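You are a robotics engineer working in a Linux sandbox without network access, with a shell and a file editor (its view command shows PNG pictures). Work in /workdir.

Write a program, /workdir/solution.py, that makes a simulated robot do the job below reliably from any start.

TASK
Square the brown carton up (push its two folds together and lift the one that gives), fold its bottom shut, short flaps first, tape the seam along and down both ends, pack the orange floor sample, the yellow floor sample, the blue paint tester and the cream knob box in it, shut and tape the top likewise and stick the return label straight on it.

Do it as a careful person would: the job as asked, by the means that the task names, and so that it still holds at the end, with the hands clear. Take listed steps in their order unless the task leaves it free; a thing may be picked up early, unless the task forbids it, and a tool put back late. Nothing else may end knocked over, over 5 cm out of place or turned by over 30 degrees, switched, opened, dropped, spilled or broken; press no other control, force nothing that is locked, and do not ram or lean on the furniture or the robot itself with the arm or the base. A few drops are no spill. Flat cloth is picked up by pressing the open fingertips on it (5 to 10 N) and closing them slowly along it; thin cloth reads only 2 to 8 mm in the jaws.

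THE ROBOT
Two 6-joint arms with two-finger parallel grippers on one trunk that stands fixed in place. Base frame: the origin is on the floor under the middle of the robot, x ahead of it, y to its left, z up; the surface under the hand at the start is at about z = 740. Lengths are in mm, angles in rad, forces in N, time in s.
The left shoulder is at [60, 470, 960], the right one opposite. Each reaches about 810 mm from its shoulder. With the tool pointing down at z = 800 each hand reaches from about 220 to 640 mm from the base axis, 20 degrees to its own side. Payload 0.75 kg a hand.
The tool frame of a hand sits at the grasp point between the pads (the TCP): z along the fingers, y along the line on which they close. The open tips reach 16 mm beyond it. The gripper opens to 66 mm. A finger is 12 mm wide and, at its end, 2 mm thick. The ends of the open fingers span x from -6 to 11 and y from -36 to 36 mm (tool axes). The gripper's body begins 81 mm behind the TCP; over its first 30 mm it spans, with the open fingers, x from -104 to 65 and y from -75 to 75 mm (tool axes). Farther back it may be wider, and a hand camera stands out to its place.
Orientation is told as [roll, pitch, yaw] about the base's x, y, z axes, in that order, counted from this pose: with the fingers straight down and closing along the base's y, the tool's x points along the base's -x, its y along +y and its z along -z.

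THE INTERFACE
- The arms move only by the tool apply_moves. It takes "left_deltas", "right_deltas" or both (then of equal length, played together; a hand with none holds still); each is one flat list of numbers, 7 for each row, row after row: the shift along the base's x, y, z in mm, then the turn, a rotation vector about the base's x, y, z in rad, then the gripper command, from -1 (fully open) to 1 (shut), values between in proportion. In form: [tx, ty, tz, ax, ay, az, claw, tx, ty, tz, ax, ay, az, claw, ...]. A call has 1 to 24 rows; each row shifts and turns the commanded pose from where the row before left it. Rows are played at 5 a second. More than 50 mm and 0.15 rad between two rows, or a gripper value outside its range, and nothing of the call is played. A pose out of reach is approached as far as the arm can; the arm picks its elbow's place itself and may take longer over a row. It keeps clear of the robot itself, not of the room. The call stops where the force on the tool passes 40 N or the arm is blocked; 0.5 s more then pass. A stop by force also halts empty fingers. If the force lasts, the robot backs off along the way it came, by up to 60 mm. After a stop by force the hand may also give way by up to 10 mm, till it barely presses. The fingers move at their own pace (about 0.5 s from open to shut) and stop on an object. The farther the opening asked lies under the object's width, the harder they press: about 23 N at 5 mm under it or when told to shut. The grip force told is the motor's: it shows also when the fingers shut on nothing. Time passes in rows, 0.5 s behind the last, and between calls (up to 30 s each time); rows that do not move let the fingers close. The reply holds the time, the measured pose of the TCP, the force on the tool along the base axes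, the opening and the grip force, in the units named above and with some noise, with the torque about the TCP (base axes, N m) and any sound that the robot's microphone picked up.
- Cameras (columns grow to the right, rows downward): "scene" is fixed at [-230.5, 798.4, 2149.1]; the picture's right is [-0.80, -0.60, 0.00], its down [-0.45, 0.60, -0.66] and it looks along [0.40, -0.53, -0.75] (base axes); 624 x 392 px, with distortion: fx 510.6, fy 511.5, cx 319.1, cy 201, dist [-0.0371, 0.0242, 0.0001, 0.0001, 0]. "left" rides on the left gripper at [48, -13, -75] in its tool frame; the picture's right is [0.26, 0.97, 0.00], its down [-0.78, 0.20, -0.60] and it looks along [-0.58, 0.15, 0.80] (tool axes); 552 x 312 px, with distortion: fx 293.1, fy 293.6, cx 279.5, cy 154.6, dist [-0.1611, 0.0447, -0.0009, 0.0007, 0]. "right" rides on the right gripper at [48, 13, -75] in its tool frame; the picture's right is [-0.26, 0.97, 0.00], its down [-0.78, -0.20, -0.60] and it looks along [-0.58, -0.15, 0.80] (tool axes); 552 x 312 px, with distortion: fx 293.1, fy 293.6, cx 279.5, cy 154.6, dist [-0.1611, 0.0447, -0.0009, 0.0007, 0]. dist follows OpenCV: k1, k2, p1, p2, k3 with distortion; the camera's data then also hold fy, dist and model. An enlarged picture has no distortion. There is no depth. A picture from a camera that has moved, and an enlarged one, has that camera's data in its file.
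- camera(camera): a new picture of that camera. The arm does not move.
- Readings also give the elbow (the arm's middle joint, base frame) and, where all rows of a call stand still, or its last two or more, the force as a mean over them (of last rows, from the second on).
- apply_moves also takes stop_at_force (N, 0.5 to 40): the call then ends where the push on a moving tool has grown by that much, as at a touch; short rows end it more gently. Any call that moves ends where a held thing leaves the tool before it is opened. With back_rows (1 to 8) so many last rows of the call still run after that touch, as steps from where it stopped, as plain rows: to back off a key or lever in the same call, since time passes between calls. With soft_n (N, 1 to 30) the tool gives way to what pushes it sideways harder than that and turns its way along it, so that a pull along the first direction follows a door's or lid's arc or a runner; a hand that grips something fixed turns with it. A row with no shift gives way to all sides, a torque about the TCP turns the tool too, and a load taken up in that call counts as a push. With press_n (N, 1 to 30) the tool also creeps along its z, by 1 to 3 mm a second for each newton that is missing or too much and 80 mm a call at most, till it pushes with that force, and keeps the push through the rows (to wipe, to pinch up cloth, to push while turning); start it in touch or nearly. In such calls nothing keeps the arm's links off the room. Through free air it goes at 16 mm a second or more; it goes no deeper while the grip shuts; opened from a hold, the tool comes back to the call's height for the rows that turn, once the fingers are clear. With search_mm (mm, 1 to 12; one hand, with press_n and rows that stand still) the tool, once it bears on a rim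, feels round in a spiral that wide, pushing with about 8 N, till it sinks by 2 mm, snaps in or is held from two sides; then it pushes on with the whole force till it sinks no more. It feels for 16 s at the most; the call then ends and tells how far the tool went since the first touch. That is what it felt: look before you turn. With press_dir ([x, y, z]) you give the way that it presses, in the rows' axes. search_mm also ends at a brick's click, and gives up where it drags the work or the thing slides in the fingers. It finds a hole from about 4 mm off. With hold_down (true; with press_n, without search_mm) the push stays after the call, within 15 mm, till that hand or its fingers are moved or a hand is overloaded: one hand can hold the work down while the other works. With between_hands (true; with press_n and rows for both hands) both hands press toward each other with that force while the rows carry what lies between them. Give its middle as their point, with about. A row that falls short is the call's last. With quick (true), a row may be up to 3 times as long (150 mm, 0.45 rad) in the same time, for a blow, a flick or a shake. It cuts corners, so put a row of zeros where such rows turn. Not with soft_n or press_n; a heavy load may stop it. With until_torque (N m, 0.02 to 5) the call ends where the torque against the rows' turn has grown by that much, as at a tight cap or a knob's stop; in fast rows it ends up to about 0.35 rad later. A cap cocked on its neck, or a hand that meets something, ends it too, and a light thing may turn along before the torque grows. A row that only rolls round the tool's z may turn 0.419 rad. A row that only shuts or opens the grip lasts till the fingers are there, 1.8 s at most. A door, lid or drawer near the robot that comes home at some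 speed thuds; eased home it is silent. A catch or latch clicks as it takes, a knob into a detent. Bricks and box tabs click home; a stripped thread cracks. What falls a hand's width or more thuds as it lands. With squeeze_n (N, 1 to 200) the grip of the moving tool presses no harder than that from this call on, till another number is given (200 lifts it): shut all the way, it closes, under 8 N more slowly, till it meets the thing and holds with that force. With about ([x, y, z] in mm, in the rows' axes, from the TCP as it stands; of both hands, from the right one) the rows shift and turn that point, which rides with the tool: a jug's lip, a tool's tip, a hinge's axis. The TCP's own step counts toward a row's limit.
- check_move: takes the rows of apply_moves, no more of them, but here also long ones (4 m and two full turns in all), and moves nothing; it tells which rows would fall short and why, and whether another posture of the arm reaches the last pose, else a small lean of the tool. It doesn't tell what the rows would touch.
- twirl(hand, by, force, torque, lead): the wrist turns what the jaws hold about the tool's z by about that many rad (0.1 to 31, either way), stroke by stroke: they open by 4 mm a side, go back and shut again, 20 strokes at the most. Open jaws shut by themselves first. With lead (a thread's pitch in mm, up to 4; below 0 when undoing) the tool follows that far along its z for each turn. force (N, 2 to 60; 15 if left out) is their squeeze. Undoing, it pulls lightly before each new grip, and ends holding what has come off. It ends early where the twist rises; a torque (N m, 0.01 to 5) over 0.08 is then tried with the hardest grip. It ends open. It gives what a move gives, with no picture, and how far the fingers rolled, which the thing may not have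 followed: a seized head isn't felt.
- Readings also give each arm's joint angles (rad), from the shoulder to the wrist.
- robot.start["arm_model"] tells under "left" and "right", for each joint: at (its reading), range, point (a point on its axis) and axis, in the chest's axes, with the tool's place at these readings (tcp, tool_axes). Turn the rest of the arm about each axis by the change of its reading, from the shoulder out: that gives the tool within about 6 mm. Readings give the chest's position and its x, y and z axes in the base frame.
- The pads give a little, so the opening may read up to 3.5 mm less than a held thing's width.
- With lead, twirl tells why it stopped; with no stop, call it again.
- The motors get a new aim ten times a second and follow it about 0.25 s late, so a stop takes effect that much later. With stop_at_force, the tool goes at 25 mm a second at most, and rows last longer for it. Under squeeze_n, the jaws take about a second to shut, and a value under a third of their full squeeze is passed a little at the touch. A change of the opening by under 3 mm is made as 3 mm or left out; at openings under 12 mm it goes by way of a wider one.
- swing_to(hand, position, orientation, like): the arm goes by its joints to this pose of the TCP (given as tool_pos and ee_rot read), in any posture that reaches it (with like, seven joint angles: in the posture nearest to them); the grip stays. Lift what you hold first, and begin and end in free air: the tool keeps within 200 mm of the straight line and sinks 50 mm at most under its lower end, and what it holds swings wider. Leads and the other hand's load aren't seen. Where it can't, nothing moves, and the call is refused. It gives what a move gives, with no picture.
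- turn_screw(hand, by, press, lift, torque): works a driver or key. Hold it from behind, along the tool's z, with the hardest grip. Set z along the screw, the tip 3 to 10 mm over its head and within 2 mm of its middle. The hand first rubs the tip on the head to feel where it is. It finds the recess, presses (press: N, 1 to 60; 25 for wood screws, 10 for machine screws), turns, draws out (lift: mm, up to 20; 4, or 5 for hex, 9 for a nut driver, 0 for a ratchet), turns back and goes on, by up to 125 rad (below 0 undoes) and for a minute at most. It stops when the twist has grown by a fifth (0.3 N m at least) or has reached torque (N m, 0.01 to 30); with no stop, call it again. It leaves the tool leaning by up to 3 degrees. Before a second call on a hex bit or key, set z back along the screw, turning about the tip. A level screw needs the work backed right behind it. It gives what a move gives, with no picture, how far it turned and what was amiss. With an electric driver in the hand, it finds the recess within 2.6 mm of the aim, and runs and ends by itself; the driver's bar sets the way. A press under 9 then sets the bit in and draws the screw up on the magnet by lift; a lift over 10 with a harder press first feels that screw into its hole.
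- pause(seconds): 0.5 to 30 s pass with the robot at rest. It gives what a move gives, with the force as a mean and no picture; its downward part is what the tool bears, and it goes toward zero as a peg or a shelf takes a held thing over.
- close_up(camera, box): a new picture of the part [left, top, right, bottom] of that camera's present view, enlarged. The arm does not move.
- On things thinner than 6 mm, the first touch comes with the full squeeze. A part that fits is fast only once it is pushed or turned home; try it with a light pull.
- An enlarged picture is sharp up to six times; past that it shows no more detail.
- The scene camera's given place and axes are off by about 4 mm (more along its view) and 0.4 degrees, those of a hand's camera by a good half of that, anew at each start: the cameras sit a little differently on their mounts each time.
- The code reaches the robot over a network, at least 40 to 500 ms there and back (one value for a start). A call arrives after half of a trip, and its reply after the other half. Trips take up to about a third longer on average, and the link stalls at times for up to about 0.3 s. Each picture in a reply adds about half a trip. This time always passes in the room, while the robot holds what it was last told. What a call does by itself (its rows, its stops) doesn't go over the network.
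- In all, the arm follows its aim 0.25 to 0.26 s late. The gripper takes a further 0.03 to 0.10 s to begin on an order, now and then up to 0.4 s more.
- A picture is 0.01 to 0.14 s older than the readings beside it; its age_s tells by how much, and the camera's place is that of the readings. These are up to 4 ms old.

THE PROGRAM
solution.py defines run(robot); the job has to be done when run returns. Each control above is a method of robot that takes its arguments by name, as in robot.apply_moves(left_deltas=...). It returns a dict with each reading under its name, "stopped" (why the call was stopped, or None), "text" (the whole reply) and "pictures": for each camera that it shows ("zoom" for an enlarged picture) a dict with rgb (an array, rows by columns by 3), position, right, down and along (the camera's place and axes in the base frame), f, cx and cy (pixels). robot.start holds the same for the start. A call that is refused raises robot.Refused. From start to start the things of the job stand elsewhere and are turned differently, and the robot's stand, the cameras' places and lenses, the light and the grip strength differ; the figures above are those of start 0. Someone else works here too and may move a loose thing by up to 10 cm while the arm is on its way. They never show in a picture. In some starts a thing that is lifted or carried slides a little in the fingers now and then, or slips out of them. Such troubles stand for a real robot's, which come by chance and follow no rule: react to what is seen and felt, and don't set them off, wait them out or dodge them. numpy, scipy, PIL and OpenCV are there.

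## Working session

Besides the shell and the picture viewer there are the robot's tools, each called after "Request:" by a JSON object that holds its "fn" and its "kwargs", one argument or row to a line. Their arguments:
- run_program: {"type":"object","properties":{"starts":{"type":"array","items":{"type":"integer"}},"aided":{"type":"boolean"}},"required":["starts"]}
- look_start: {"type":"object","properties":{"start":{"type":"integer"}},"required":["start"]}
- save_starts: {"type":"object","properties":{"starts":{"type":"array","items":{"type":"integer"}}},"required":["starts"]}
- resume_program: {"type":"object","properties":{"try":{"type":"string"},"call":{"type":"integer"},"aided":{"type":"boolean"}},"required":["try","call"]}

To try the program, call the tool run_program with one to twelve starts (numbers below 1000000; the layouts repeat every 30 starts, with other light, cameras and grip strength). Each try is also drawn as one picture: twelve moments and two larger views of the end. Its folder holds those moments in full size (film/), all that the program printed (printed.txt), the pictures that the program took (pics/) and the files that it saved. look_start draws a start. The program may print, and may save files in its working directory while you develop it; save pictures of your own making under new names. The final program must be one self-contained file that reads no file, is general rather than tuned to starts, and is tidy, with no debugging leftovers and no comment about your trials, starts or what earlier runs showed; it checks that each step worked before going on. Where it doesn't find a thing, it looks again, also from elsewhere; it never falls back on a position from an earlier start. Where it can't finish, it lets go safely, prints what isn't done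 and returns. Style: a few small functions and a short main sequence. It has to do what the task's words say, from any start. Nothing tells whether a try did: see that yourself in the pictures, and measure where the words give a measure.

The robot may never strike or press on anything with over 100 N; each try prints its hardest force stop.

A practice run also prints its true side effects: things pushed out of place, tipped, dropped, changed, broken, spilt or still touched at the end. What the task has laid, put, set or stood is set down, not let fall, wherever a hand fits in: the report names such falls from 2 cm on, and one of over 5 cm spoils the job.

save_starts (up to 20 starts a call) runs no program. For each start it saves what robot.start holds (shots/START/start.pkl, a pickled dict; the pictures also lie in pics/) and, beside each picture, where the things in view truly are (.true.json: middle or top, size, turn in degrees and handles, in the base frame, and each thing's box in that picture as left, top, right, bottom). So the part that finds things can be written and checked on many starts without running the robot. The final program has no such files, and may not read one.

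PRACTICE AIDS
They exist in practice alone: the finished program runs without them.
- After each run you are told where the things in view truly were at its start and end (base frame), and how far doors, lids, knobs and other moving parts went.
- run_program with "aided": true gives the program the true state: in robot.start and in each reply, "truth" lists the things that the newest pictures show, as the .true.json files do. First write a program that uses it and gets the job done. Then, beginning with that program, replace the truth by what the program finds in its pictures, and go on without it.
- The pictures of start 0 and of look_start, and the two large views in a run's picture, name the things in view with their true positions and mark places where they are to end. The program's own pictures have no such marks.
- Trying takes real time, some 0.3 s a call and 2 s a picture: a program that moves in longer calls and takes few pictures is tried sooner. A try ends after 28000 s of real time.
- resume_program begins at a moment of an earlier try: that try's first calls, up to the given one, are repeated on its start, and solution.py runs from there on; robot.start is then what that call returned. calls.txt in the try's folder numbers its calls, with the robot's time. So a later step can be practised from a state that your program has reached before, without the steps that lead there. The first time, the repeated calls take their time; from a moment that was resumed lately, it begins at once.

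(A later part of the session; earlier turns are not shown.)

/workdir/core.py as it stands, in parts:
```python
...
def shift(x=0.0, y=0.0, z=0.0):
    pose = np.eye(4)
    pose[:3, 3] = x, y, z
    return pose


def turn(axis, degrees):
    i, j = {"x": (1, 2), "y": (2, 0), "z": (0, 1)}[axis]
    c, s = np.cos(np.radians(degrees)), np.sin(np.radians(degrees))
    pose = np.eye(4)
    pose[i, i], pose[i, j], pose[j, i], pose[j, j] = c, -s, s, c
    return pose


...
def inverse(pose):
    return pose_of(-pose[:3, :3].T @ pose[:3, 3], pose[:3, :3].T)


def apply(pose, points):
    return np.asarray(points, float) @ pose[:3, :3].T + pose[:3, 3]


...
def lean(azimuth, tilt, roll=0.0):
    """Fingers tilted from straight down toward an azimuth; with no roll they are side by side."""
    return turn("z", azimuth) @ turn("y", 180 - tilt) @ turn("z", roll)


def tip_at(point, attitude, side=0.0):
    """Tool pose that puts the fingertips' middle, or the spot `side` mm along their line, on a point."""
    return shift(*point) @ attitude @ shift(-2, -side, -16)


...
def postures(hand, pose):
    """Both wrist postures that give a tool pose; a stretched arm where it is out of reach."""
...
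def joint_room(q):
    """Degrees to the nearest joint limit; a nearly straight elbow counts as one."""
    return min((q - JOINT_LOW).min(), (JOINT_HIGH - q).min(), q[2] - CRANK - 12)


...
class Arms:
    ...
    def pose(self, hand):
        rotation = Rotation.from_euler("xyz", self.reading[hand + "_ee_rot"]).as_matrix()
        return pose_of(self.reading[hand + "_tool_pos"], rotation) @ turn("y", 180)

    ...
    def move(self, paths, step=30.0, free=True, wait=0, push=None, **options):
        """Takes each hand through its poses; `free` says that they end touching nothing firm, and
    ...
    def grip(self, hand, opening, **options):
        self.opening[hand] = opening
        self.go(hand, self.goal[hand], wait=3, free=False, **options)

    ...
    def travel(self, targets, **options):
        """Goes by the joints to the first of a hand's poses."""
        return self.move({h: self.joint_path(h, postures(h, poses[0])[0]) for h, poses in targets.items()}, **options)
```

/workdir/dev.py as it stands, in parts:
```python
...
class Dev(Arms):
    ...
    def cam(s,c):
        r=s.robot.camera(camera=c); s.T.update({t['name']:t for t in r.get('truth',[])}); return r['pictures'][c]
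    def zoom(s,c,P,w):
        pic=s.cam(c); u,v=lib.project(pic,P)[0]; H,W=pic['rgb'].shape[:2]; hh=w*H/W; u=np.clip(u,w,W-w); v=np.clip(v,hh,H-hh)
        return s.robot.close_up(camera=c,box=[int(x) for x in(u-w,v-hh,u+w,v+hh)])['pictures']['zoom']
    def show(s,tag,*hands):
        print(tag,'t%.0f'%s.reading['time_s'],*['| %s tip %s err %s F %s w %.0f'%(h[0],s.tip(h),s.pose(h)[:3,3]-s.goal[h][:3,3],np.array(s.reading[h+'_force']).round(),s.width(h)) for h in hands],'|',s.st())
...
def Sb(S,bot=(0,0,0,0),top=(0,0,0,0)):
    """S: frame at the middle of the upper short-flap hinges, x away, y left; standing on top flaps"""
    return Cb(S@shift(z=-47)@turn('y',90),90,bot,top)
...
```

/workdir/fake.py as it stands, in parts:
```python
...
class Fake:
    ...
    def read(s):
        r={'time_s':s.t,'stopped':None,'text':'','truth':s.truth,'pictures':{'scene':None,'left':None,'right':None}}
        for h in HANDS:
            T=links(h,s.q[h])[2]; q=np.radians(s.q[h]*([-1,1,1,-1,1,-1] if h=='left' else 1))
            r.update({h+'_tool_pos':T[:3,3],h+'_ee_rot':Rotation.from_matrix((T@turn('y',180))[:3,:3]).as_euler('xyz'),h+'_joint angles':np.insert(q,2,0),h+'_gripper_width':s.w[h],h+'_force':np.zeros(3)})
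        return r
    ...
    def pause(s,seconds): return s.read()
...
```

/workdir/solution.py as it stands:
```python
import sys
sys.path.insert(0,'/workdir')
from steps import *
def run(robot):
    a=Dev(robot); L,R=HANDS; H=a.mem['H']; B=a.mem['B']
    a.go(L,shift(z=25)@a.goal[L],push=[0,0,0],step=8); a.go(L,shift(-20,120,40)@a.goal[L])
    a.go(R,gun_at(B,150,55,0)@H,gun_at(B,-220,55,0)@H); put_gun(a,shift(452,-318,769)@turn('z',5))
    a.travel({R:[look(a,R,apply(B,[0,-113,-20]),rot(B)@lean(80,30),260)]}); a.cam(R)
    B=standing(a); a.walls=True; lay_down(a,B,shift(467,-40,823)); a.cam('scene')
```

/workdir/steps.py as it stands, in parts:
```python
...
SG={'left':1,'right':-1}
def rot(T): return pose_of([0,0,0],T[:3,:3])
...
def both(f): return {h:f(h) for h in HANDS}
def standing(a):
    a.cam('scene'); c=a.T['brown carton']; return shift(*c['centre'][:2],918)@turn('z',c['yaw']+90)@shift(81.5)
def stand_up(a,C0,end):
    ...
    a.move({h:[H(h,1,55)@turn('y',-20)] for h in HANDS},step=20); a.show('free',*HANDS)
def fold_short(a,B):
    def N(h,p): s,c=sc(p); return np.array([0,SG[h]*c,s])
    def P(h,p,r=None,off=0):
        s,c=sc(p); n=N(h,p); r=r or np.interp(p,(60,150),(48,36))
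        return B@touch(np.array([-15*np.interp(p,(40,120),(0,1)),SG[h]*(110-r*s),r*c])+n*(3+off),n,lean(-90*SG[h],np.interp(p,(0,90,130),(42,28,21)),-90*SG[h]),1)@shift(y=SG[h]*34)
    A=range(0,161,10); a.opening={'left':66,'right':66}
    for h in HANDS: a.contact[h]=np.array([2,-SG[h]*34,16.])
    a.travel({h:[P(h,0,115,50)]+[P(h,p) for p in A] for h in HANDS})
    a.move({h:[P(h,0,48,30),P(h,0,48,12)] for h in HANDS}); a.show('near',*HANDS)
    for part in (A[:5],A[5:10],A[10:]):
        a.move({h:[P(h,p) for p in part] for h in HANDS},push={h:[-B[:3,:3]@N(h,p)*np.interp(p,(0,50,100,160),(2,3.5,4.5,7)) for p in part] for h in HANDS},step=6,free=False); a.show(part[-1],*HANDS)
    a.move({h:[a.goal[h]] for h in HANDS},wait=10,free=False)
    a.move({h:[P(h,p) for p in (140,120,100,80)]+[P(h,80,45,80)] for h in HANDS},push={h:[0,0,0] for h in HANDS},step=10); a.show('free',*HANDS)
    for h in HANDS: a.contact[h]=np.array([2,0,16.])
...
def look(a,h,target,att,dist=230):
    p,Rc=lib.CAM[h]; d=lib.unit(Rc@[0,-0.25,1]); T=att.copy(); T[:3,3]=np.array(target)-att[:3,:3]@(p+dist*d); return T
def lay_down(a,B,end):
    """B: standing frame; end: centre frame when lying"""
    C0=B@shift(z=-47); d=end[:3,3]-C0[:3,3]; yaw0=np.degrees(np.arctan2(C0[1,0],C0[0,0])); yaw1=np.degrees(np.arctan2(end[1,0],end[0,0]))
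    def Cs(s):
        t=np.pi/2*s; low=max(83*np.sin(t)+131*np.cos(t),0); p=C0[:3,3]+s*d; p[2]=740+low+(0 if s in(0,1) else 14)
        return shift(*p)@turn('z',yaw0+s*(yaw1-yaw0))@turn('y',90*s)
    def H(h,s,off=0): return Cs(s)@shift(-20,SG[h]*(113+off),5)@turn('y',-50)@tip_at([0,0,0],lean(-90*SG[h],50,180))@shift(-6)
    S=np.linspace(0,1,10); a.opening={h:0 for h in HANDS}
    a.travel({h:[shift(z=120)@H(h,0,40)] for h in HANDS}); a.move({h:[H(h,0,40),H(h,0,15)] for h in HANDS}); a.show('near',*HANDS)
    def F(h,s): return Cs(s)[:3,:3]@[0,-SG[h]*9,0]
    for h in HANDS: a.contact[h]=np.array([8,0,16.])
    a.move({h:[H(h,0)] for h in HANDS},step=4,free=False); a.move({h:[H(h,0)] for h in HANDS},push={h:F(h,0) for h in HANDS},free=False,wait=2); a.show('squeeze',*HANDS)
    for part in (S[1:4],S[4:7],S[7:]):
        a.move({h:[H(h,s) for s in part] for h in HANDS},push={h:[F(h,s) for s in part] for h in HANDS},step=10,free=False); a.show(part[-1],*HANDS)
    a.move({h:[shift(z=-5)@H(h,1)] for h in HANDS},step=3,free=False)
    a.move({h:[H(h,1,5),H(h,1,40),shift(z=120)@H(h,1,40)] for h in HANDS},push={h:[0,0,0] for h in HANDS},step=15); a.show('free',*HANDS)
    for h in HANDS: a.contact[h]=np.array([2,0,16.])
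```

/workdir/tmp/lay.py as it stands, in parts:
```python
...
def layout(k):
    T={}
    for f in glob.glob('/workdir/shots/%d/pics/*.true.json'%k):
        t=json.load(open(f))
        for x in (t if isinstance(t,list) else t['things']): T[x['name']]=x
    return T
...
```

```bash
cd /workdir; for r in 041 045 046; do echo "== $r"; cat runs/${r}*/solution.py | cut -c1-260; done; cat runs/041*/printed.txt | cut -c1-200;  cat runs/045*/printed.txt | cut -c1-170
```

```text
== 041
import sys
sys.path.insert(0,'/workdir')
from dev import *
def run(robot):
    a=Dev(robot); h='left'
    for nm,att,w,p in(('+x',lean(-70,30,0),50,[430,90,752.]),('-x',lean(-70,30,180),50,[430,90,752.]),('flap',lean(-70,30,0),30,[345,90,752.])):
        p=np.array(p); a.opening[h]=w
        a.travel({h:[tip_at(p+[0,0,80],att)]}); a.settle(h,tip_at(p+[0,0,12],att))
        a.go(h,tip_at(p+[0,0,-3],att),step=3,free=False); P=a.pose(h)
        a.go(h,P,push=[0,0,-10],free=False); a.show(nm,h)
        a.go(h,shift(y=-20)@P,step=3,free=False); a.show(nm,h)
        a.go(h,shift(y=5)@P,step=3,free=False); a.show(nm,h)
        a.go(h,P,push=[0,0,0],free=False); a.go(h,shift(z=80)@P)
== 045
import sys
sys.path.insert(0,'/workdir')
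from dev import *
SG={'left':1,'right':-1}
def run(robot):
    a=Dev(robot); a.cam('scene'); print(a.st())
    C=shift(467,65,823)
    def P(h,y,z=66,x=0,t=65,r=0): return C@tip_at([x,SG[h]*y,z],lean(-SG[h]*90,t,r))
    R='right';L='left'
    def probe(tag,y,z,x,t=65,r=0,f=7):
        a.go(R,P(R,y+12,z,x,t,r),push=[0,0,0]); a.go(R,P(R,y,z,x,t,r),step=4,free=False); a.go(R,P(R,y,z,x,t,r),push=[0,f,0],free=False); a.show(tag,R)
        a.go(R,P(R,y,z+20,x,t,r),step=5,free=False); a.show('  up',R)
        a.go(R,P(R,y,z-15,x,t,r),step=5,free=False); a.show('  dn',R)
        a.go(R,P(R,y+25,z-15,x,t,r),push=[0,0,0])
    a.go(R,P(R,140,-25,25),push=[0,0,0])
    probe('wall t65',113,-20,0)
    probe('flap t65',113,-20,-66,f=6)
    probe('wall t90',113,0,0,t=90)
    probe('wall t110',113,40,0,t=105)
    probe('wall t35',113,0,0,t=35)
== 046
import sys
sys.path.insert(0,'/workdir')
from dev import *
SG={'left':1,'right':-1}
def Cs(s): return shift(469*(1-s)+400*s,64*(1-s)-40*s,823+s*47.5+48*np.sin(np.pi*s)**0.6)@turn('y',90*s)
H=lambda h,C,d=0: C@tip_at([0,SG[h]*(113+d),15],turn('y',-55)@lean(-90*SG[h],60,180))
def run(robot):
    a=Dev(robot)
    a.opening={'left':66,'right':66}
    a.go('left',shift(y=20,z=100)@a.goal['left']); a.go('right',shift(y=-100,z=40)@a.goal['right'])
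    S=np.linspace(0,1,13)
    a.travel({h:[shift(z=110)@H(h,Cs(0),70)]+[H(h,Cs(s)) for s in S] for h in HANDS}); print(a.joints('left'),a.joints('right'))
    a.move({h:[H(h,Cs(0),50),H(h,Cs(0),12)] for h in HANDS}); a.move({h:[H(h,Cs(0),8)] for h in HANDS}); a.show('near',*HANDS)
    P={h:[0,-7*SG[h],0] for h in HANDS}
    a.move({h:[H(h,Cs(0),0)] for h in HANDS},step=3,free=False); a.move({h:[H(h,Cs(0),0)] for h in HANDS},push=P,free=False); a.show('squeeze',*HANDS)
    for part in (S[1:3],S[3:8],S[8:]):
        a.move({h:[H(h,Cs(s)) for s in part] for h in HANDS},step=12,free=False); a.show(part[-1],*HANDS)
    a.move({h:[shift(z=-4)@H(h,Cs(1))] for h in HANDS},step=2,free=False); a.show('down',*HANDS)
    a.move({h:[shift(z=-4)@H(h,Cs(1))] for h in HANDS},push={h:[0,0,0] for h in HANDS},free=False)
    a.move({h:[H(h,Cs(1),50)] for h in HANDS},step=10); a.show('free',*HANDS); a.cam('scene')
+x t10 | l tip [429.2  91.6 753. ] err [-1.2  1.3  0. ] F [ 4. -4.  5.] w 50 | [428.0, 71.0, 742.0] -90.0 0  lw:2
+x t12 | l tip [435.   81.4 752.7] err [ 4.6 11.  -0.3] F [-6. 11. 18.] w 50 | [433.0, 61.0, 742.0] -90.0 0  lw:2
+x t15 | l tip [425.8  92.2 752.7] err [-4.4 -3.1 -0.3] F [ 5. -7.  5.] w 50 | [426.0, 69.0, 742.0] -89.0 0  lw:2
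-x t32 | l tip [425.4  92.9 751.6] err [-3.7  2.7 -1.3] F [ 7. -5.  3.] w 50 | [425.0, 71.0, 742.0] -89.0 0  lw:2
-x t34 | l tip [432.7  80.8 751.4] err [ 3.5 10.5 -1.4] F [-7.  8. 14.] w 50 | [432.0, 60.0, 742.0] -89.0 0  lw:2
-x t37 | l tip [422.1  92.9 751.6] err [-6.9 -2.3 -1.2] F [ 6. -6.  3.] w 50 | [423.0, 70.0, 742.0] -88.0 0  lw:2
flap t54 | l tip [347.4  87.8 753.3] err [ 0.6 -0.7  0.1] F [ 1. -2.  2.] w 30 | [424.0, 69.0, 742.0] -88.0 0  lw:2
flap t56 | l tip [352.9  75.6 753.1] err [ 6.   7.  -0.1] F [-5. 10. 19.] w 30 | [429.0, 58.0, 742.0] -88.0 0  lw:2
flap t58 | l tip [344.3  91.6 753. ] err [-2.6 -1.9 -0.2] F [ 4. -5.  2.] w 30 | [422.0, 71.0, 742.0] -88.0 0  lw:2
[468.0, 65.0, 742.0] -90.0 0  bbf:-36 lbf:-3 lw:93 rbf:-4 rw:93
wall t65 t138 | r tip [470.8 -47.6 809.8] err [3.5 0.4 6.7] F [-5. -9.  3.] w 0 | [468.0, 65.0, 742.0] -90.0 0  bbf:-36 lbf:-3 lw:93 rbf:-4 rw:93
  up t140 | r tip [469.2 -46.5 824.2] err [2.  1.5 1.1] F [ 7. -2. -4.] w 0 | [468.0, 65.0, 742.0] -90.0 0  bbf:-36 lbf:-3 lw:94 rbf:-4 rw:94
  dn t142 | r tip [469.6 -47.6 796.9] err [2.4 0.3 8.7] F [-5. -9.  4.] w 0 | [468.0, 65.0, 742.0] -90.0 0  bbf:-36 lbf:-3 lw:94 rbf:-4 rw:94
flap t65 t147 | r tip [402.9 -46.8 806.5] err [1.8 1.2 3.4] F [ 1. -5.  2.] w 0 | [468.0, 65.0, 742.0] -90.0 0  bbf:-36 fbf:1 lbf:-3 lw:94 rw:94
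  up t148 | r tip [399.1 -45.4 822.8] err [-1.8  2.6 -0.3] F [ 5. -2. -5.] w 0 | [468.0, 65.0, 742.0] -90.0 0  bbf:-36 fbf:1 lbf:-3 lw:94 rw:94
  dn t151 | r tip [398.  -45.5 791.9] err [-2.9  2.5  3.7] F [-5. -9.  4.] w 0 | [468.0, 65.0, 742.0] -91.0 0  bbf:-36 fbf:1 lbf:-3 lw:94 rbf:3 rw:94
wall t90 t156 | r tip [464.8 -43.7 823.2] err [-2.   4.3  0.1] F [-4. -7.  4.] w 0 | [468.0, 65.0, 742.0] -91.0 0  bbf:-36 lbf:-3 lw:94 rbf:-2 rw:94
  up t157 | r tip [460.6 -42.9 832.6] err [ -6.1   5.1 -10.3] F [ 6. -1. -9.] w 0 | [467.0, 66.0, 744.0] -91.0 1  bbf:-36 lbf:-3 lw:93 rbf:-2 rw:93
  dn t159 | r tip [464.  -41.5 822.3] err [-2.7  6.5 13.8] F [ -9. -14.  13.] w 0 | [468.0, 66.0, 742.0] -91.0 0  bbf:-36 lbf:-3 lw:96 rbf:-2 rw:96
wall t110 t164 | r tip [457.1 -40.6 850.2] err [ -9.6   7.4 -12.6] F [-6. -9.  4.] w 0 | [469.0, 66.0, 742.0] -91.0 0  bbf:-36 lbf:-3 lw:95 rbf:-2 rw:95
  up t166 | r tip [455.8 -39.9 860.4] err [-11.    8.1 -22.2] F [ 7. -2. -8.] w 0 | [468.0, 66.0, 746.0] -91.0 2  bbf:-36 lbf:-3 lw:93 rbf:-2 rw:93
  dn t168 | r tip [456.6 -38.5 846.9] err [-10.    9.6  -1.3] F [-4. -8.  9.] w 0 | [469.0, 66.0, 742.0] -92.0 0  bbf:-36 lbf:-3 lw:96 rbf:-2 rw:96
wall t35 t175 | r tip [464.8 -43.1 826.3] err [-2.1  4.8  3.2] F [ -6. -10.   2.] w 0 | [469.0, 66.0, 742.0] -92.0 0  bbf:-36 lbf:-3 lw:95 rbf:-2 rw:95
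  up t176 | r tip [463.4 -41.  840.9] err [-3.4  6.9 -2.2] F [-0. -4. -3.] w 0 | [469.0, 66.0, 742.0] -92.0 0  bbf:-36 lbf:-3 lw:95 rbf:-2 rw:95
  dn t178 | r tip [465.2 -43.6 813.4] err [-1.8  4.2  5.3] F [ 1. -6.  3.] w 0 | [469.0, 66.0, 742.0] -92.0 0  bbf:-36 lbf:-3 lw:96 rbf:-2 rw:96
```

```bash
cd /workdir
cat > tmp/k.py <<'E'
import sys; sys.path.insert(0,'/workdir')
from steps import *
B=shift(407,-107,918)@turn('z',37); end=shift(450,-30,823)
C0=B@shift(z=-47); d=end[:3,3]-C0[:3,3]; yaw0=37; yaw1=0
def Cs(s):
    t=np.pi/2*s; low=83*np.sin(t)+131*np.cos(t); p=C0[:3,3]+s*d; p[2]=740+low+(0 if s in(0,1) else 12)
    return shift(*p)@turn('z',yaw0+s*(yaw1-yaw0))@turn('y',90*s)
for rho in(-45,-55,-65):
  for h in HANDS:
    for r in(90,-90):
        def H(s): return Cs(s)@shift(-62,SG[h]*113,-12)@turn('y',rho)@tip_at([0,0,0],lean(-90*SG[h],45,r),np.sign(r)*33)
        Q=[postures(h,H(s))[0] for s in np.linspace(0,1,5)]
        print(rho,h,r,[int(joint_room(q)) for q in Q],Q[0].round(),Q[-1].round(),'other',apply(inverse(Cs(0))@H(0),[2,-np.sign(r)*33,16]),'d405',apply(inverse(Cs(0))@H(0),[-108,0,-83]),'wrist',apply(H(0),[0,0,-200]))
E
python3 tmp/k.py
```

```text
-45 left 90 [26, 46, 11, 2, 10] [-84.  38.  97.  83.  53.  19.] [-24.  45.  75. -59.  84. 157.] other [-29.  159.7 -45. ] d405 [-172.8  206.3  -56.8] wrist [109.3  30.6 949.1]
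-45 left -90 [5, 10, 52, 41, 18] [ -83.   37.   98.   83.   53. -161.] [-24.  46.  74. -59.  84. -23.] other [-29.  159.7 -45. ] d405 [-17.2 206.3  98.8] wrist [111.6  32.3 951.9]
-45 right 90 [31, 42, 42, 34, 21] [   6.   32.  108.   73.   65. -100.] [18. 42. 82. 56. 86. 17.] other [ -29.  -159.7  -45. ] d405 [ -17.2 -206.3   98.8] wrist [ 459.5 -429.4  951.9]
-45 right -90 [31, 43, 11, -12, 4] [  6.  32. 109.  73.  65.  79.] [  18.   41.   83.   56.   86. -163.] other [ -29.  -159.7  -45. ] d405 [-172.8 -206.3  -56.8] wrist [ 457.2 -431.1  949.1]
-55 left 90 [23, 44, 25, -3, 3] [-85.  41.  95.  85.  60.  23.] [-25.  41.  80. -57.  76. 164.] other [-23.8 159.7 -38.8] d405 [-163.3  206.3  -75.3] wrist [ 97.9  22.1 931.6]
-55 left -90 [10, 8, 53, 44, 22] [ -85.   40.   96.   85.   60. -157.] [-25.  42.  80. -57.  76. -16.] other [-23.8 159.7 -38.8] d405 [-37.1 206.3 104.9] wrist [ 99.8  23.4 934.9]
-55 right 90 [30, 44, 45, 38, 26] [   5.   33.  111.   81.   67. -115.] [18. 38. 87. 55. 79. 10.] other [ -23.8 -159.7  -38.8] d405 [ -37.1 -206.3  104.9] wrist [ 447.7 -438.3  934.9]
-55 right -90 [30, 44, 22, -5, -2] [  5.  33. 112.  81.  67.  65.] [  19.   37.   88.   55.   79. -170.] other [ -23.8 -159.7  -38.8] d405 [-163.3 -206.3  -75.3] wrist [ 445.9 -439.7  931.6]
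-65 left 90 [19, 42, 53, -8, -4] [-86.  44.  93.  88.  68.  27.] [-26.  37.  86. -56.  68. 171.] other [-19.7 159.7 -31.7] d405 [-150.8  206.3  -92. ] wrist [ 89.2  15.5 911.9]
-65 left -90 [14, 8, 53, 47, 26] [ -86.   44.   93.   88.   67. -153.] [-26.  37.  85. -56.  68.  -9.] other [-19.7 159.7 -31.7] d405 [-57.8 206.3 107.4] wrist [ 90.5  16.5 915.5]
-65 right 90 [28, 45, 48, 42, 30] [   4.   35.  113.   88.   71. -128.] [19. 34. 92. 54. 71.  3.] other [ -19.7 -159.7  -31.7] d405 [ -57.8 -206.3  107.4] wrist [ 438.5 -445.2  915.5]
-65 right -90 [28, 45, 34, 3, -10] [  4.  36. 113.  88.  71.  51.] [  19.   33.   93.   54.   70. -177.] other [ -19.7 -159.7  -31.7] d405 [-150.8 -206.3  -92. ] wrist [ 437.1 -446.3  911.9]
```

```bash
cd /workdir; python3 - <<'E'
s=open('steps.py').read()
i=s.index('def lay_down')
s=s[:i]+'''def lay_down(a,B,end):
    """B: standing frame; end: centre frame when lying"""
    C0=B@shift(z=-47); d=end[:3,3]-C0[:3,3]; yaw0=np.degrees(np.arctan2(C0[1,0],C0[0,0])); yaw1=np.degrees(np.arctan2(end[1,0],end[0,0]))
    def Cs(s):
        t=np.pi/2*s; p=C0[:3,3]+s*d; p[2]=740+83*np.sin(t)+131*np.cos(t)+(0 if s in(0,1) else 14)
        return shift(*p)@turn('z',yaw0+s*(yaw1-yaw0))@turn('y',90*s)
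    def H(h,s,off=0,back=0): return Cs(s)@shift(-60,SG[h]*(113+off),-12)@turn('y',-50)@shift(z=back)@tip_at([0,0,0],lean(-90*SG[h],42,-90*SG[h]),SG[h]*33)
    S=np.linspace(0,1,10); a.opening={h:66 for h in HANDS}
    a.travel({h:[H(h,0,20,90)] for h in HANDS}); a.move({h:[H(h,0,14,30),H(h,0,14)] for h in HANDS}); a.show('near',*HANDS)
    def F(h,s): return Cs(s)[:3,:3]@[0,-SG[h]*7,0]
    for h in HANDS: a.contact[h]=np.array([2,SG[h]*33,16.])
    a.move({h:[H(h,0)] for h in HANDS},step=4,free=False); a.move({h:[H(h,0)] for h in HANDS},push={h:F(h,0) for h in HANDS},free=False,wait=2)
    for part in (S[:1],S[1:4],S[4:7],S[7:]):
        a.move({h:[H(h,s) for s in part] for h in HANDS},push={h:[F(h,s) for s in part] for h in HANDS},step=10,free=False); a.show(part[-1],*HANDS); a.cam('scene')
    a.move({h:[shift(z=-5)@H(h,1)] for h in HANDS},step=3,free=False)
    a.move({h:[H(h,1,5),H(h,1,20),shift(z=90)@H(h,1,20)] for h in HANDS},push={h:[0,0,0] for h in HANDS},step=15); a.show('free',*HANDS)
    for h in HANDS: a.contact[h]=np.array([2,0,16.])
'''
open('steps.py','w').write(s)
E
cat > solution.py <<'E'
import sys
sys.path.insert(0,'/workdir')
from steps import *
def run(robot):
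    a=Dev(robot); L,R=HANDS
    B=standing(a); a.walls=True; lay_down(a,B,shift(467,-40,823)); a.cam('scene')
E
cat > tmp/f.py <<'E'
import sys; sys.path.insert(0,'/workdir')
from fake import *
import solution, steps
B=shift(407,-107,918)@turn('z',37); H=shift(-68,-17,2.5)@lean(0,35,180)
q={'left':postures('left',shift(-20,120,65)@B@tip_at([55,65,6],lean(-150,42)))[0],'right':postures('right',steps.look(0,'right',apply(B,[0,-113,-20]),steps.rot(B)@lean(80,30),260))[0]}
f=Fake(q,truth=[{'name':'red tape gun'}])
solution.standing=lambda a:B
f.things=lambda:{k:v for k,v in Sb(B,(90,)*4).items()} if f.n<5 else {}
solution.run(f)
E
python3 tmp/f.py
```

```text
near | 0.0 | 0.3333333333333333 | 0.6666666666666666 |    call 9 {'left': (5, '[-30.  59.  40. -57.  90. -40.]')}
1.0 |    call 10 {'left': (5, '[-30.  59.  41. -57.  90. -39.]')}
free | 
```

```bash
cd /workdir; sed -i 's/shift(467,-40,823)/shift(460,-15,823)/' solution.py; python3 tmp/f.py
```

```text
near | 0.0 | 0.3333333333333333 | 0.6666666666666666 | 1.0 | free | 
```

Request:
{"fn": "resume_program", "kwargs": {
  "try": "062_start20",
  "call": 183,
  "aided": true
}}

```text
start 20: the program ran to its end; ended at 372 s after 17 calls; force stops 0; side effects: none; picture: runs/063_start20/film.png
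truly, at the start (base frame, mm): brown carton middle [428.0, 70.0, 742.0], turned -90.0 degrees; orange floor sample middle [304.0, 298.0, 750.0], turned 29.0 degrees; brown carton inside top [383.0, 70.0, 823.0], turned -90.0 degrees; yellow floor sample middle [416.0, 275.0, 750.0], turned -92.0 degrees; blue paint tester middle [637.0, 248.0, 760.0], turned 18.0 degrees; cream knob box middle [484.0, 366.0, 759.0], turned -83.0 degrees; return label middle [648.0, -200.0, 815.0], turned -90.0 degrees; brown carton back bottom flap middle [337.0, -90.0, 751.0], turned to 0.0 degrees (shut 90.0, open 0.0); brown carton front bottom flap middle [337.0, 70.0, 742.0], turned to 0.0 degrees (shut 90.0, open 0.0); brown carton back wall middle [428.0, -90.0, 751.0], turned to 178.0 degrees (shut 90.0, open 0.0); brown carton left bottom flap middle [341.0, 100.0, 748.0], turned to 0.0 degrees (shut 90.0, open 0.0); brown carton left wall middle [428.0, 100.0, 748.0], turned to 2.0 degrees (shut 90.0, open 0.0); brown carton left top flap middle [515.0, 100.0, 748.0], turned to 0.0 degrees (shut 90.0, open 0.0); brown carton back top flap middle [519.0, -90.0, 751.0], turned to 0.0 degrees (shut 90.0, open 0.0); brown carton front top flap middle [519.0, 70.0, 742.0], turned to 0.0 degrees (shut 90.0, open 0.0); red tape gun middle [452.0, -318.0, 769.0], turned 5.0 degrees
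truly, at the end (base frame, mm): brown carton middle [528.0, -32.0, 792.0], turned -96.0 degrees; orange floor sample middle [304.0, 298.0, 750.0], turned 29.0 degrees; brown carton inside top [447.0, -23.0, 748.0], turned -96.0 degrees; yellow floor sample middle [416.0, 275.0, 750.0], turned -92.0 degrees; blue paint tester middle [637.0, 248.0, 760.0], turned 18.0 degrees; cream knob box middle [484.0, 366.0, 759.0], turned -83.0 degrees; return label middle [648.0, -200.0, 815.0], turned -90.0 degrees; brown carton right top flap middle [434.0, -137.0, 880.0], turned to 0.4 degrees (shut 90.0, open 0.0); brown carton left top flap middle [458.0, 85.0, 880.0], turned to -0.2 degrees (shut 90.0, open 0.0); brown carton front top flap middle [527.0, -32.0, 884.0], turned to 0.6 degrees (shut 90.0, open 0.0); brown carton back top flap middle [365.0, -20.0, 884.0], turned to 1.1 degrees (shut 90.0, open 0.0); brown carton right wall middle [434.0, -137.0, 792.0], turned to 88.0 degrees (shut 90.0, open 0.0); brown carton left wall middle [458.0, 85.0, 792.0], turned to 88.0 degrees (shut 90.0, open 0.0); brown carton right bottom flap middle [437.0, -97.0, 746.0], turned to 90.1 degrees (shut 90.0, open 0.0); brown carton back wall middle [365.0, -20.0, 792.0], turned to 92.0 degrees (shut 90.0, open 0.0); brown carton left bottom flap middle [455.0, 45.0, 746.0], turned to 90.2 degrees (shut 90.0, open 0.0)
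truly, parts that move: brown carton back bottom flap turns from 90 (shut) to 0 (open) degrees: 0 at the start, 0 to 90.4 on the way, 90.3 at the end; brown carton front bottom flap turns from 90 (shut) to 0 (open) degrees: 0 at the start, 0 to 90.4 on the way, 90.3 at the end; brown carton back wall turns from 90 (shut) to 0 (open) degrees: 178 at the start, 92 to 178 on the way, 92 at the end; brown carton left bottom flap turns from 90 (shut) to 0 (open) degrees: 0 at the start, 0 to 93.4 on the way, 90.2 at the end; brown carton left wall turns from 90 (shut) to 0 (open) degrees: 2 at the start, 2 to 88.1 on the way, 88 at the end; brown carton left top flap turns from 90 (shut) to 0 (open) degrees: 0 at the start, -0.2 to 0 on the way, -0.2 at the end; brown carton back top flap turns from 90 (shut) to 0 (open) degrees: 0 at the start, 0 to 1.8 on the way, 1.1 at the end; brown carton front top flap turns from 90 (shut) to 0 (open) degrees: 0 at the start, -0.1 to 0.6 on the way, 0.6 at the end
near t354 | l tip [284.2 -71.2 871.8] err [ 0.2  1.2 -1.4] F [-0. -9. -4.] w 66 | r tip [ 406.2 -236.6  872.5] err [-1.1 -0.5 -0.7] F [-4. -2.  2.] w 66 | [344.0, -154.0, 871.0] -53.0 90 L[345, -17, 871] R[478, -197, 871] fbf:90 lbf:93 lw:88 rbf:93 rw:88
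0.0 t358 | l tip [294.  -85.6 875.9] err [ 1.6 -2.   2.6] F [-6.  8.  1.] w 66 | r tip [ 398.8 -226.8  871.7] err [-0.1 -1.9 -1.6] F [ 6. -7. -2.] w 66 | [344.0, -154.0, 871.0] -54.0 90 L[345, -17, 871] R[477, -198, 871] fbf:90 lbf:93 lw:88 rbf:93 rw:88
0.3333333333333333 t361 | l tip [330.9 -26.2 951.1] err [ 2.7 -2.4  1.8] F [ 0. -2. -2.] w 66 | r tip [ 403.7 -184.9  948.1] err [ 1.6 -0.3 -1.4] F [-2. -8. -1.] w 66 | [389.0, -92.0, 947.0] -66.0 173 R[426, -202, 867] L[335, 2, 865] bbf:90 fbf:90 lbf:92 lw:88 rbf:92 rw:88
0.6666666666666666 t364 | l tip [391.1  31.5 963.6] err [ 3.3 -1.1  4.5] F [-7. 12. -1.] w 66 | r tip [ 428.4 -140.1  957.2] err [ 2.8  0.  -2. ] F [ -4. -11.  -2.] w 66 | [427.0, -49.0, 950.0] -76.0 146 R[408, -169, 880] L[356, 48, 886] bbf:90 fbf:90 lbf:91 lw:88 rbf:91 rw:88
1.0 t368 | l tip [463.7  73.2 904.6] err [1.3 0.  4.4] F [-10.  12.   0.] w 66 | r tip [ 465.4 -102.1  902. ] err [3.  1.2 2. ] F [ -8. -11.   4.] w 66 | [474.0, -12.0, 897.0] -88.0 137 R[423, -128, 836] L[414, 95, 838] bbf:90 fbf:90 lbf:91 lw:88 rbf:91 rw:88
free t372 | l tip [465.4  91.8 985.9] err [ 3.2 -1.6 -4.1] F [ 0.  0. -3.] w 66 | r tip [ 465.9 -124.3  978.1] err [  3.8  -0.7 -11.7] F [ 2.  0. -4.] w 66 | [528.0, -32.0, 792.0] -96.0 90 R[434, -137, 792] L[458, 85, 792] btf:1 fbf:90 lbf:90 lw:88 rbf:90 rw:88
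```

```bash
cd /workdir; python3 - <<'E'
s=open('steps.py').read()
s=s.replace("@turn('y',-50)@shift(z=back)","@turn('y',np.interp(s,(0,0.35),(-50,-25))-90*s)@shift(z=back)")
s=s.replace("(0 if s in(0,1) else 14)","(0 if s in(0,1) else 8)")
open('steps.py','w').write(s)
E
cat >> steps.py <<'E'
def lying(a,flipped):
    a.cam('scene'); c=a.T['brown carton']; return shift(*c['centre'][:2],823)@turn('z',(c['yaw']+180)%180-90)
E
cat > solution.py <<'E'
import sys
sys.path.insert(0,'/workdir')
from steps import *
def run(robot):
    a=Dev(robot); L,R=HANDS
    B=standing(a); a.walls=True; lay_down(a,B,shift(467,-40,823)); C=lying(a,True); print(C[:3,3])
    stand_up(a,C,shift(400,-40,793.5)); a.cam('scene')
E
python3 - <<'E'
s=open('/workdir/tmp/f.py').read()
s=s.replace("solution.run(f)","solution.lying=lambda a,f:shift(467,-40,823)\nsolution.run(f)")
open('/workdir/tmp/f.py','w').write(s)
E
python3 tmp/f.py
```

```text
near | 0.0 | 0.3333333333333333 | 0.6666666666666666 | 1.0 | free | [467. -40. 823.]
pinch | down | free | 
```

Request:
{"fn": "resume_program", "kwargs": {
  "try": "062_start20",
  "call": 183,
  "aided": true
}}

```text
start 20: the program ran to its end; ended at 393 s after 28 calls; force stops 0; side effects: none; picture: runs/064_start20/film.png
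truly, at the start (base frame, mm): brown carton middle [428.0, 70.0, 742.0], turned -90.0 degrees; orange floor sample middle [304.0, 298.0, 750.0], turned 29.0 degrees; brown carton inside top [383.0, 70.0, 823.0], turned -90.0 degrees; yellow floor sample middle [416.0, 275.0, 750.0], turned -92.0 degrees; blue paint tester middle [637.0, 248.0, 760.0], turned 18.0 degrees; cream knob box middle [484.0, 366.0, 759.0], turned -83.0 degrees; return label middle [648.0, -200.0, 815.0], turned -90.0 degrees; brown carton back bottom flap middle [337.0, -90.0, 751.0], turned to 0.0 degrees (shut 90.0, open 0.0); brown carton front bottom flap middle [337.0, 70.0, 742.0], turned to 0.0 degrees (shut 90.0, open 0.0); brown carton back wall middle [428.0, -90.0, 751.0], turned to 178.0 degrees (shut 90.0, open 0.0); brown carton left bottom flap middle [341.0, 100.0, 748.0], turned to 0.0 degrees (shut 90.0, open 0.0); brown carton left wall middle [428.0, 100.0, 748.0], turned to 2.0 degrees (shut 90.0, open 0.0); brown carton left top flap middle [515.0, 100.0, 748.0], turned to 0.0 degrees (shut 90.0, open 0.0); brown carton back top flap middle [519.0, -90.0, 751.0], turned to 0.0 degrees (shut 90.0, open 0.0); brown carton front top flap middle [519.0, 70.0, 742.0], turned to 0.0 degrees (shut 90.0, open 0.0); red tape gun middle [452.0, -318.0, 769.0], turned 5.0 degrees
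truly, at the end (base frame, mm): brown carton middle [479.0, -31.0, 792.0], turned -92.0 degrees; orange floor sample middle [304.0, 298.0, 750.0], turned 29.0 degrees; yellow floor sample middle [416.0, 275.0, 750.0], turned -92.0 degrees; blue paint tester middle [637.0, 248.0, 760.0], turned 18.0 degrees; cream knob box middle [484.0, 366.0, 759.0], turned -83.0 degrees; return label middle [648.0, -200.0, 815.0], turned -90.0 degrees; brown carton left top flap middle [401.0, 81.0, 880.0], turned to -0.4 degrees (shut 90.0, open 0.0); brown carton right top flap middle [394.0, -144.0, 880.0], turned to -1.5 degrees (shut 90.0, open 0.0); brown carton left wall middle [401.0, 81.0, 792.0], turned to 88.0 degrees (shut 90.0, open 0.0); brown carton front top flap middle [479.0, -31.0, 884.0], turned to 0.2 degrees (shut 90.0, open 0.0); brown carton right wall middle [393.0, -143.0, 792.0], turned to 88.0 degrees (shut 90.0, open 0.0); brown carton back top flap middle [316.0, -31.0, 884.0], turned to 1.1 degrees (shut 90.0, open 0.0); brown carton left bottom flap middle [401.0, 40.0, 746.0], turned to 90.0 degrees (shut 90.0, open 0.0); brown carton right bottom flap middle [394.0, -102.0, 746.0], turned to 90.0 degrees (shut 90.0, open 0.0); brown carton back wall middle [315.0, -31.0, 792.0], turned to 92.0 degrees (shut 90.0, open 0.0); red tape gun middle [444.0, -318.0, 769.0], turned 6.0 degrees
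truly, parts that move: brown carton back bottom flap turns from 90 (shut) to 0 (open) degrees: 0 at the start, 0 to 90.4 on the way, 90.3 at the end; brown carton front bottom flap turns from 90 (shut) to 0 (open) degrees: 0 at the start, 0 to 90.4 on the way, 90.3 at the end; brown carton back wall turns from 90 (shut) to 0 (open) degrees: 178 at the start, 92 to 178 on the way, 92 at the end; brown carton left bottom flap turns from 90 (shut) to 0 (open) degrees: 0 at the start, 0 to 93.4 on the way, 90 at the end; brown carton left wall turns from 90 (shut) to 0 (open) degrees: 2 at the start, 2 to 88.1 on the way, 88 at the end; brown carton left top flap turns from 90 (shut) to 0 (open) degrees: 0 at the start, -13.5 to 0 on the way, -0.4 at the end; brown carton back top flap turns from 90 (shut) to 0 (open) degrees: 0 at the start, 0 to 1.1 on the way, 1.1 at the end; brown carton front top flap turns from 90 (shut) to 0 (open) degrees: 0 at the start, 0 to 0.2 on the way, 0.2 at the end
near t354 | l tip [284.1 -71.2 871.9] err [ 0.1  1.1 -1.3] F [  1. -10.  -4.] w 66 | r tip [ 406.2 -236.   872.7] err [-1.1  0.  -0.5] F [-3. -1.  1.] w 66 | [344.0, -154.0, 871.0] -54.0 90 L[345, -17, 871] R[478, -197, 871] fbf:90 lbf:93 lw:88 rbf:93 rw:88
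0.0 t358 | l tip [294.7 -85.8 877.3] err [ 2.3 -2.1  4. ] F [-6. 15.  1.] w 66 | r tip [ 399.8 -227.2  871.2] err [ 0.7 -2.2 -2. ] F [ 7. -6. -3.] w 66 | [345.0, -155.0, 872.0] -54.0 90 L[346, -18, 872] R[478, -198, 871] fbf:90 lbf:93 lw:88 rbf:93 rw:88
0.3333333333333333 t361 | l tip [331.3 -35.8 944.4] err [ 2.7 -2.6  2.1] F [ 0. -3. -2.] w 66 | r tip [ 404.6 -194.1  940.1] err [ 2.1 -0.3 -2.3] F [ 4. -6. -3.] w 66 | [368.0, -111.0, 944.0] -65.0 127 L[382, 16, 897] R[476, -187, 894] bbf:90 fbf:90 lbf:93 lw:88 rbf:93 rw:88
0.6666666666666666 t363 | l tip [381.4   9.8 953.9] err [ 2.  -3.3  2.6] F [ 3.  0. -0.] w 66 | r tip [ 420.5 -159.6  948. ] err [ 3.1  0.2 -3.3] F [-2. -8.  0.] w 66 | [423.0, -66.0, 951.0] -77.0 178 R[446, -178, 868] L[395, 40, 870] bbf:90 fbf:90 lbf:92 lw:88 rbf:92 rw:88
1.0 t366 | l tip [444.4  47.7 906.1] err [-1.1 -0.6  3. ] F [-6. 11.  1.] w 66 | r tip [ 447.3 -129.6  901. ] err [ 1.5 -0.9 -1.8] F [ -2. -10.   3.] w 66 | [467.0, -39.0, 906.0] -88.0 180 R[470, -153, 824] L[464, 71, 825] bbf:90 fbf:90 lbf:92 lw:88 rbf:92 rw:88
free t370 | l tip [446.9  67.  992.4] err [ 1.5 -1.5 -0.5] F [-0. -0. -3.] w 66 | r tip [ 448.4 -149.   985. ] err [ 2.8 -0.3 -7.7] F [ 1.  0. -3.] w 66 | [467.0, -38.0, 905.0] -88.0 180 R[470, -152, 824] L[464, 71, 823] bbf:90 fbf:90 lbf:92 lw:88 rbf:92 rw:88
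[467. -38. 823.]
pinch t381 | l tip [375.4  68.6 837.9] err [-1.7 -3.7 -1.3] F [0. 2. 2.] w 2 | r tip [ 384.4 -151.3  838.8] err [-0.7  3.  -0.4] F [-1. -2.  1.] w 2 | [465.0, -32.0, 906.0] -89.0 180 L[462, 78, 824] R[467, -146, 824] btf:1 lbf:92 ltf:-2 lw:88 rbf:92 rtf:-5 rw:88
down t389 | l tip [413.6  80.7 872.2] err [-2.5 -1.   0. ] F [-1.  1.  4.] w 2 | r tip [ 413.6 -151.2  874.6] err [-2.5  6.3  1.6] F [ 2.  3. 13.] w 2 | [476.0, -35.0, 792.0] -91.0 88 L[396, 76, 795] R[393, -148, 795] btf:1 fbf:90 lbf:90 ltf:-13 lw:88 rbf:90 rtf:-8 rw:88
free t393 | l tip [417.5  91.4 925.3] err [-3.9 -4.3 -4.9] F [ 7. -7.  0.] w 44 | r tip [ 422.1 -165.   926.5] err [ 0.6  1.2 -5.8] F [7. 4. 1.] w 44 | [479.0, -31.0, 792.0] -92.0 90 L[401, 81, 792] R[393, -143, 792] btf:1 lbf:90 lw:88 rbf:90 rtf:-2 rw:88
```

```bash
cd /workdir
python3 - <<'E'
import sys; sys.path.insert(0,'/workdir/tmp')
from lay import layout
import numpy as np
for n in('orange floor sample','yellow floor sample','blue paint tester','cream knob box','return label','red tape gun','brown carton'):
    print(n,{tuple(layout(k)[n]['size']) for k in range(30) if n in layout(k)})
for k in range(30):
    T=layout(k); print(k,*['%s(%d,%d,%d)'%(n[0],*T[n]['centre'][:2],T[n]['yaw']) if n in T else n[0]+'?' for n in('orange floor sample','yellow floor sample','blue paint tester','cream knob box','return label','red tape gun','brown carton')])
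E
tail -5 runs/064*/calls.txt
```

```text
orange floor sample {(100.0, 50.0, 20.0)}
yellow floor sample {(120.0, 48.0, 20.0)}
blue paint tester {(54.0, 54.0, 41.0)}
cream knob box {(70.0, 45.0, 38.0)}
return label {(76.0, 114.0, 0.0)}
red tape gun {(307.0, 125.0, 58.0)}
brown carton {(220.0, 101.0, 4.0)}
0 o(319,172,-78) y(456,93,50) b(627,-150,-89) c(635,178,91) r(678,-328,-93) r(541,-489,-7) b(374,-108,-79)
1 o(305,145,135) y(416,175,-92) b(616,-33,-165) c(618,197,0) r(648,-300,-90) r(452,-418,5) b(428,-30,-90)
2 o(432,315,76) y(643,111,-83) b(643,297,-45) c(557,213,-93) r(659,-178,-90) r(493,-359,-1) b(422,14,-82)
3 o(403,109,-27) y(548,209,-1) b(675,-162,14) c(613,107,-115) r(725,-348,-83) r(503,-452,28) b(469,-87,-67)
4 o(364,264,164) y(512,346,107) b(651,128,-68) c(634,258,-137) r(718,-260,-86) r(431,-336,8) b(430,92,-79)
5 o(313,295,-44) y(489,276,26) b(624,254,79) c(645,72,-26) r(618,-178,-104) r? b(421,27,-103)
6 o(324,214,-110) y(434,134,-94) b(529,230,75) c(634,-151,39) r(695,-368,-97) r(471,-503,19) b(445,-122,-93)
7 o(401,266,153) y(620,181,36) b? c(611,-181,-8) r(697,-331,-89) r(436,-469,1) b(422,41,-103)
8 o(596,168,-157) y(458,96,-106) b(619,-120,-15) c(597,37,54) r(664,-390,-90) r(435,-489,5) b(389,-96,-91)
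9 o(570,204,-65) y(320,301,-70) b(453,229,-92) c(475,313,-174) r(642,-227,-79) r(426,-347,-1) b(407,27,-94)
10 o(363,224,74) y(515,245,118) b(682,-153,103) c(650,290,-74) r(710,-297,-85) r(508,-455,0) b(417,-7,-89)
11 o(530,137,-98) y(417,195,90) b(596,-84,-59) c(602,-221,-149) r(665,-362,-100) r(436,-507,6) b(417,-47,-94)
12 o(326,259,-98) y(455,279,-180) b(452,381,48) c(591,57,-119) r(648,-198,-83) r(424,-347,-13) b(371,54,-67)
13 o(639,151,-146) y(430,284,90) b(337,178,120) c(613,246,-172) r(648,-250,-90) r(452,-368,5) b(428,20,-90)
14 o(380,326,-67) y(466,275,-92) b(548,285,-141) c(728,265,-72) r(698,-200,-90) r? b(478,70,-90)
15 o(337,238,-102) y(468,214,-168) b(594,300,28) c(617,117,81) r(648,-250,-90) r(452,-368,5) b(428,20,-90)
16 o(312,311,-156) y(501,233,20) b(474,364,98) c(643,165,102) r(700,-206,-99) r(438,-338,17) b(439,22,-82)
17 o(329,315,-72) y(472,276,-114) b(608,96,142) c(577,232,-31) r(667,-182,-90) r(435,-264,-3) b(366,53,-77)
18 o(355,105,-15) y(450,299,-152) b(480,107,-158) c(639,-169,-148) r(652,-380,-89) r? b(428,-94,-88)
19 o(326,193,21) y(454,234,96) b(571,178,1) c(585,291,-52) r(680,-251,-95) r(430,-321,5) b(346,22,-85)
20 o(304,298,29) y(416,275,-92) b(637,248,18) c(484,366,-83) r(648,-200,-90) r(452,-318,5) b(428,70,-90)
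21 o(315,316,109) y(450,297,140) b(624,299,156) c(599,32,176) r(680,-283,-66) r(425,-388,6) b(400,49,-96)
22 o(343,240,-112) y(473,229,169) b(420,139,180) c(620,180,30) r(746,-324,-74) r(492,-382,23) b(452,-29,-81)
23 o(357,414,-80) y(640,201,-79) b(320,249,48) c(614,321,30) r(665,-200,-78) r(430,-359,9) b(435,73,-92)
24 o(376,286,-87) y(514,374,-140) b(533,252,-45) c(698,217,130) r(698,-200,-90) r(502,-318,5) b(478,70,-90)
25 o(296,263,121) y(470,289,-96) b(562,331,-90) c(616,234,106) r(648,-200,-90) r? b(428,70,-90)
26 o(325,196,-24) y(510,255,-129) b(353,337,-11) c(664,241,-152) r(676,-276,-86) r(453,-332,20) b(398,4,-76)
27 o(325,256,-179) y(623,254,110) b(450,260,142) c(539,231,-93) r(541,-214,-88) r? b(391,2,-1)
28 o(308,272,-69) y(416,225,-92) b(604,163,-48) c(634,255,144) r(648,-250,-90) r(452,-368,5) b(428,20,-90)
29 o(372,204,-169) y(479,315,40) b(630,311,60) c(644,219,-44) r(728,-267,-89) r? b(412,15,-88)
207 387.6 s apply_moves
208 388.9 s apply_moves
209 391.4 s apply_moves
210 392.9 s apply_moves
211 393.0 s camera
```

```bash
cd /workdir; python3 - <<'E'
s=open('steps.py').read()
s=s.replace("def fold_short(a,B):","def fold_short(a,B,top=160,holds=(2,)):")
s=s.replace("A=range(0,161,10);","A=list(range(0,top-4,10))+[top];")
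old=s[s.index("    a.move({h:[a.goal[h]] for h in HANDS},wait=10,free=False)\n    a.move({h:[P(h,p) for p in (140"):s.index("    for h in HANDS: a.contact[h]=np.array([2,0,16.])\nSIDE")]
new='''    down={h:a.force[h] for h in HANDS}
    for i,t in enumerate(holds):
        if i: a.move({h:[P(h,p) for p in (80,100,120,top)] for h in HANDS},push=down,step=6,free=False)
        while t>0: a.reading=a.robot.pause(seconds=min(t,30)); t-=30
        a.cam('scene'); a.show('held',*HANDS)
        a.move({h:[P(h,p) for p in (140,120,100,80,55) if p<top] for h in HANDS},push={h:[0,0,0] for h in HANDS},step=10); a.show('free %d'%holds[i],*HANDS)
        a.reading=a.robot.pause(seconds=20); a.show('later')
    a.move({h:[P(h,55,45,80)] for h in HANDS})
'''
s=s.replace(old,new)
s=s.replace("def standing(a):\n    a.cam('scene'); c=a.T['brown carton']; return shift(*c['centre'][:2],918)@turn('z',c['yaw']+90)@shift(81.5)",
"def standing(a):\n    a.cam('scene'); c=a.T['brown carton']; up=c['centre'][2]<830; return shift(*c['centre'][:2],840.5 if up else 918)@turn('z',c['yaw']+90)@shift(-81.5 if up else 81.5)")
open('steps.py','w').write(s)
E
cat > solution.py <<'E'
import sys
sys.path.insert(0,'/workdir')
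from steps import *
def run(robot):
    a=Dev(robot); L,R=HANDS
    B=standing(a); print(B[:3,3]); fold_short(a,B,128,(2,60,240))
    a.travel({L:[shift(420,100,1050)@lean(-90,90,0)],R:[shift(420,-100,1100)@lean(90,10,180)]})
    for w in (66,50,0):
        a.grip(L,w); a.cam(R); a.zoom('scene',apply(a.pose(L),[0,0,-80]),50)
E
cat > tmp/f.py <<'E'
import sys; sys.path.insert(0,'/workdir')
from fake import *
import solution, steps
B=shift(397,-31,840.5)@turn('z',-2)
q={'left':postures('left',tip_at([417,91,925],lean(0,-30)))[0],'right':postures('right',tip_at([422,-165,925],lean(0,-30)))[0]}
f=Fake(q,truth=[{'name':'red tape gun'}])
solution.standing=lambda a:B
Dev.zoom=lambda *a:None
solution.run(f)
E
python3 tmp/f.py
```

```text
[397.  -31.  840.5]
   call 1 {'left': (-4, '[-38.  60.  20. -25. 120. -44.]')}
near | 40 | 90 | 128 | held | free 2 | later | held | free 60 | later | held | free 240 | later | /workdir/core.py:177: UserWarning: Gimbal lock detected. Setting third angle to zero since it is not possible to uniquely determine all angles.
  self.reading = self.robot.apply_moves(**deltas, **options)
/workdir/dev.py:30: UserWarning: Gimbal lock detected. Setting third angle to zero since it is not possible to uniquely determine all angles.
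  r=s.robot.camera(camera=c); s.T.update({t['name']:t for t in r.get('truth',[])}); return r['pictures'][c]
```

```bash
cd /workdir; sed -i "s/    B=standing(a); print/    a.move({h:[shift(-20,0,40)@a.goal[h]@turn('y',15)] for h in HANDS})\n    B=standing(a); print/; s/lean(-90,90,0)/lean(-90,80,0)/" solution.py; python3 tmp/f.py
```

```text
   call 1 {'left': (-16, '[-38.  64.  11. -39. 136. -59.]'), 'right': (-14, '[ 32.  57.  25.  31. 134.  47.]')}
[397.  -31.  840.5]
   call 2 {'left': (-13, '[-37.  64.  11. -40. 133. -57.]'), 'right': (-10, '[ 31.  53.  30.  32. 130.  44.]')}
near | 40 | 90 | 128 | held | free 2 | later | held | free 60 | later | held | free 240 | later | 
```

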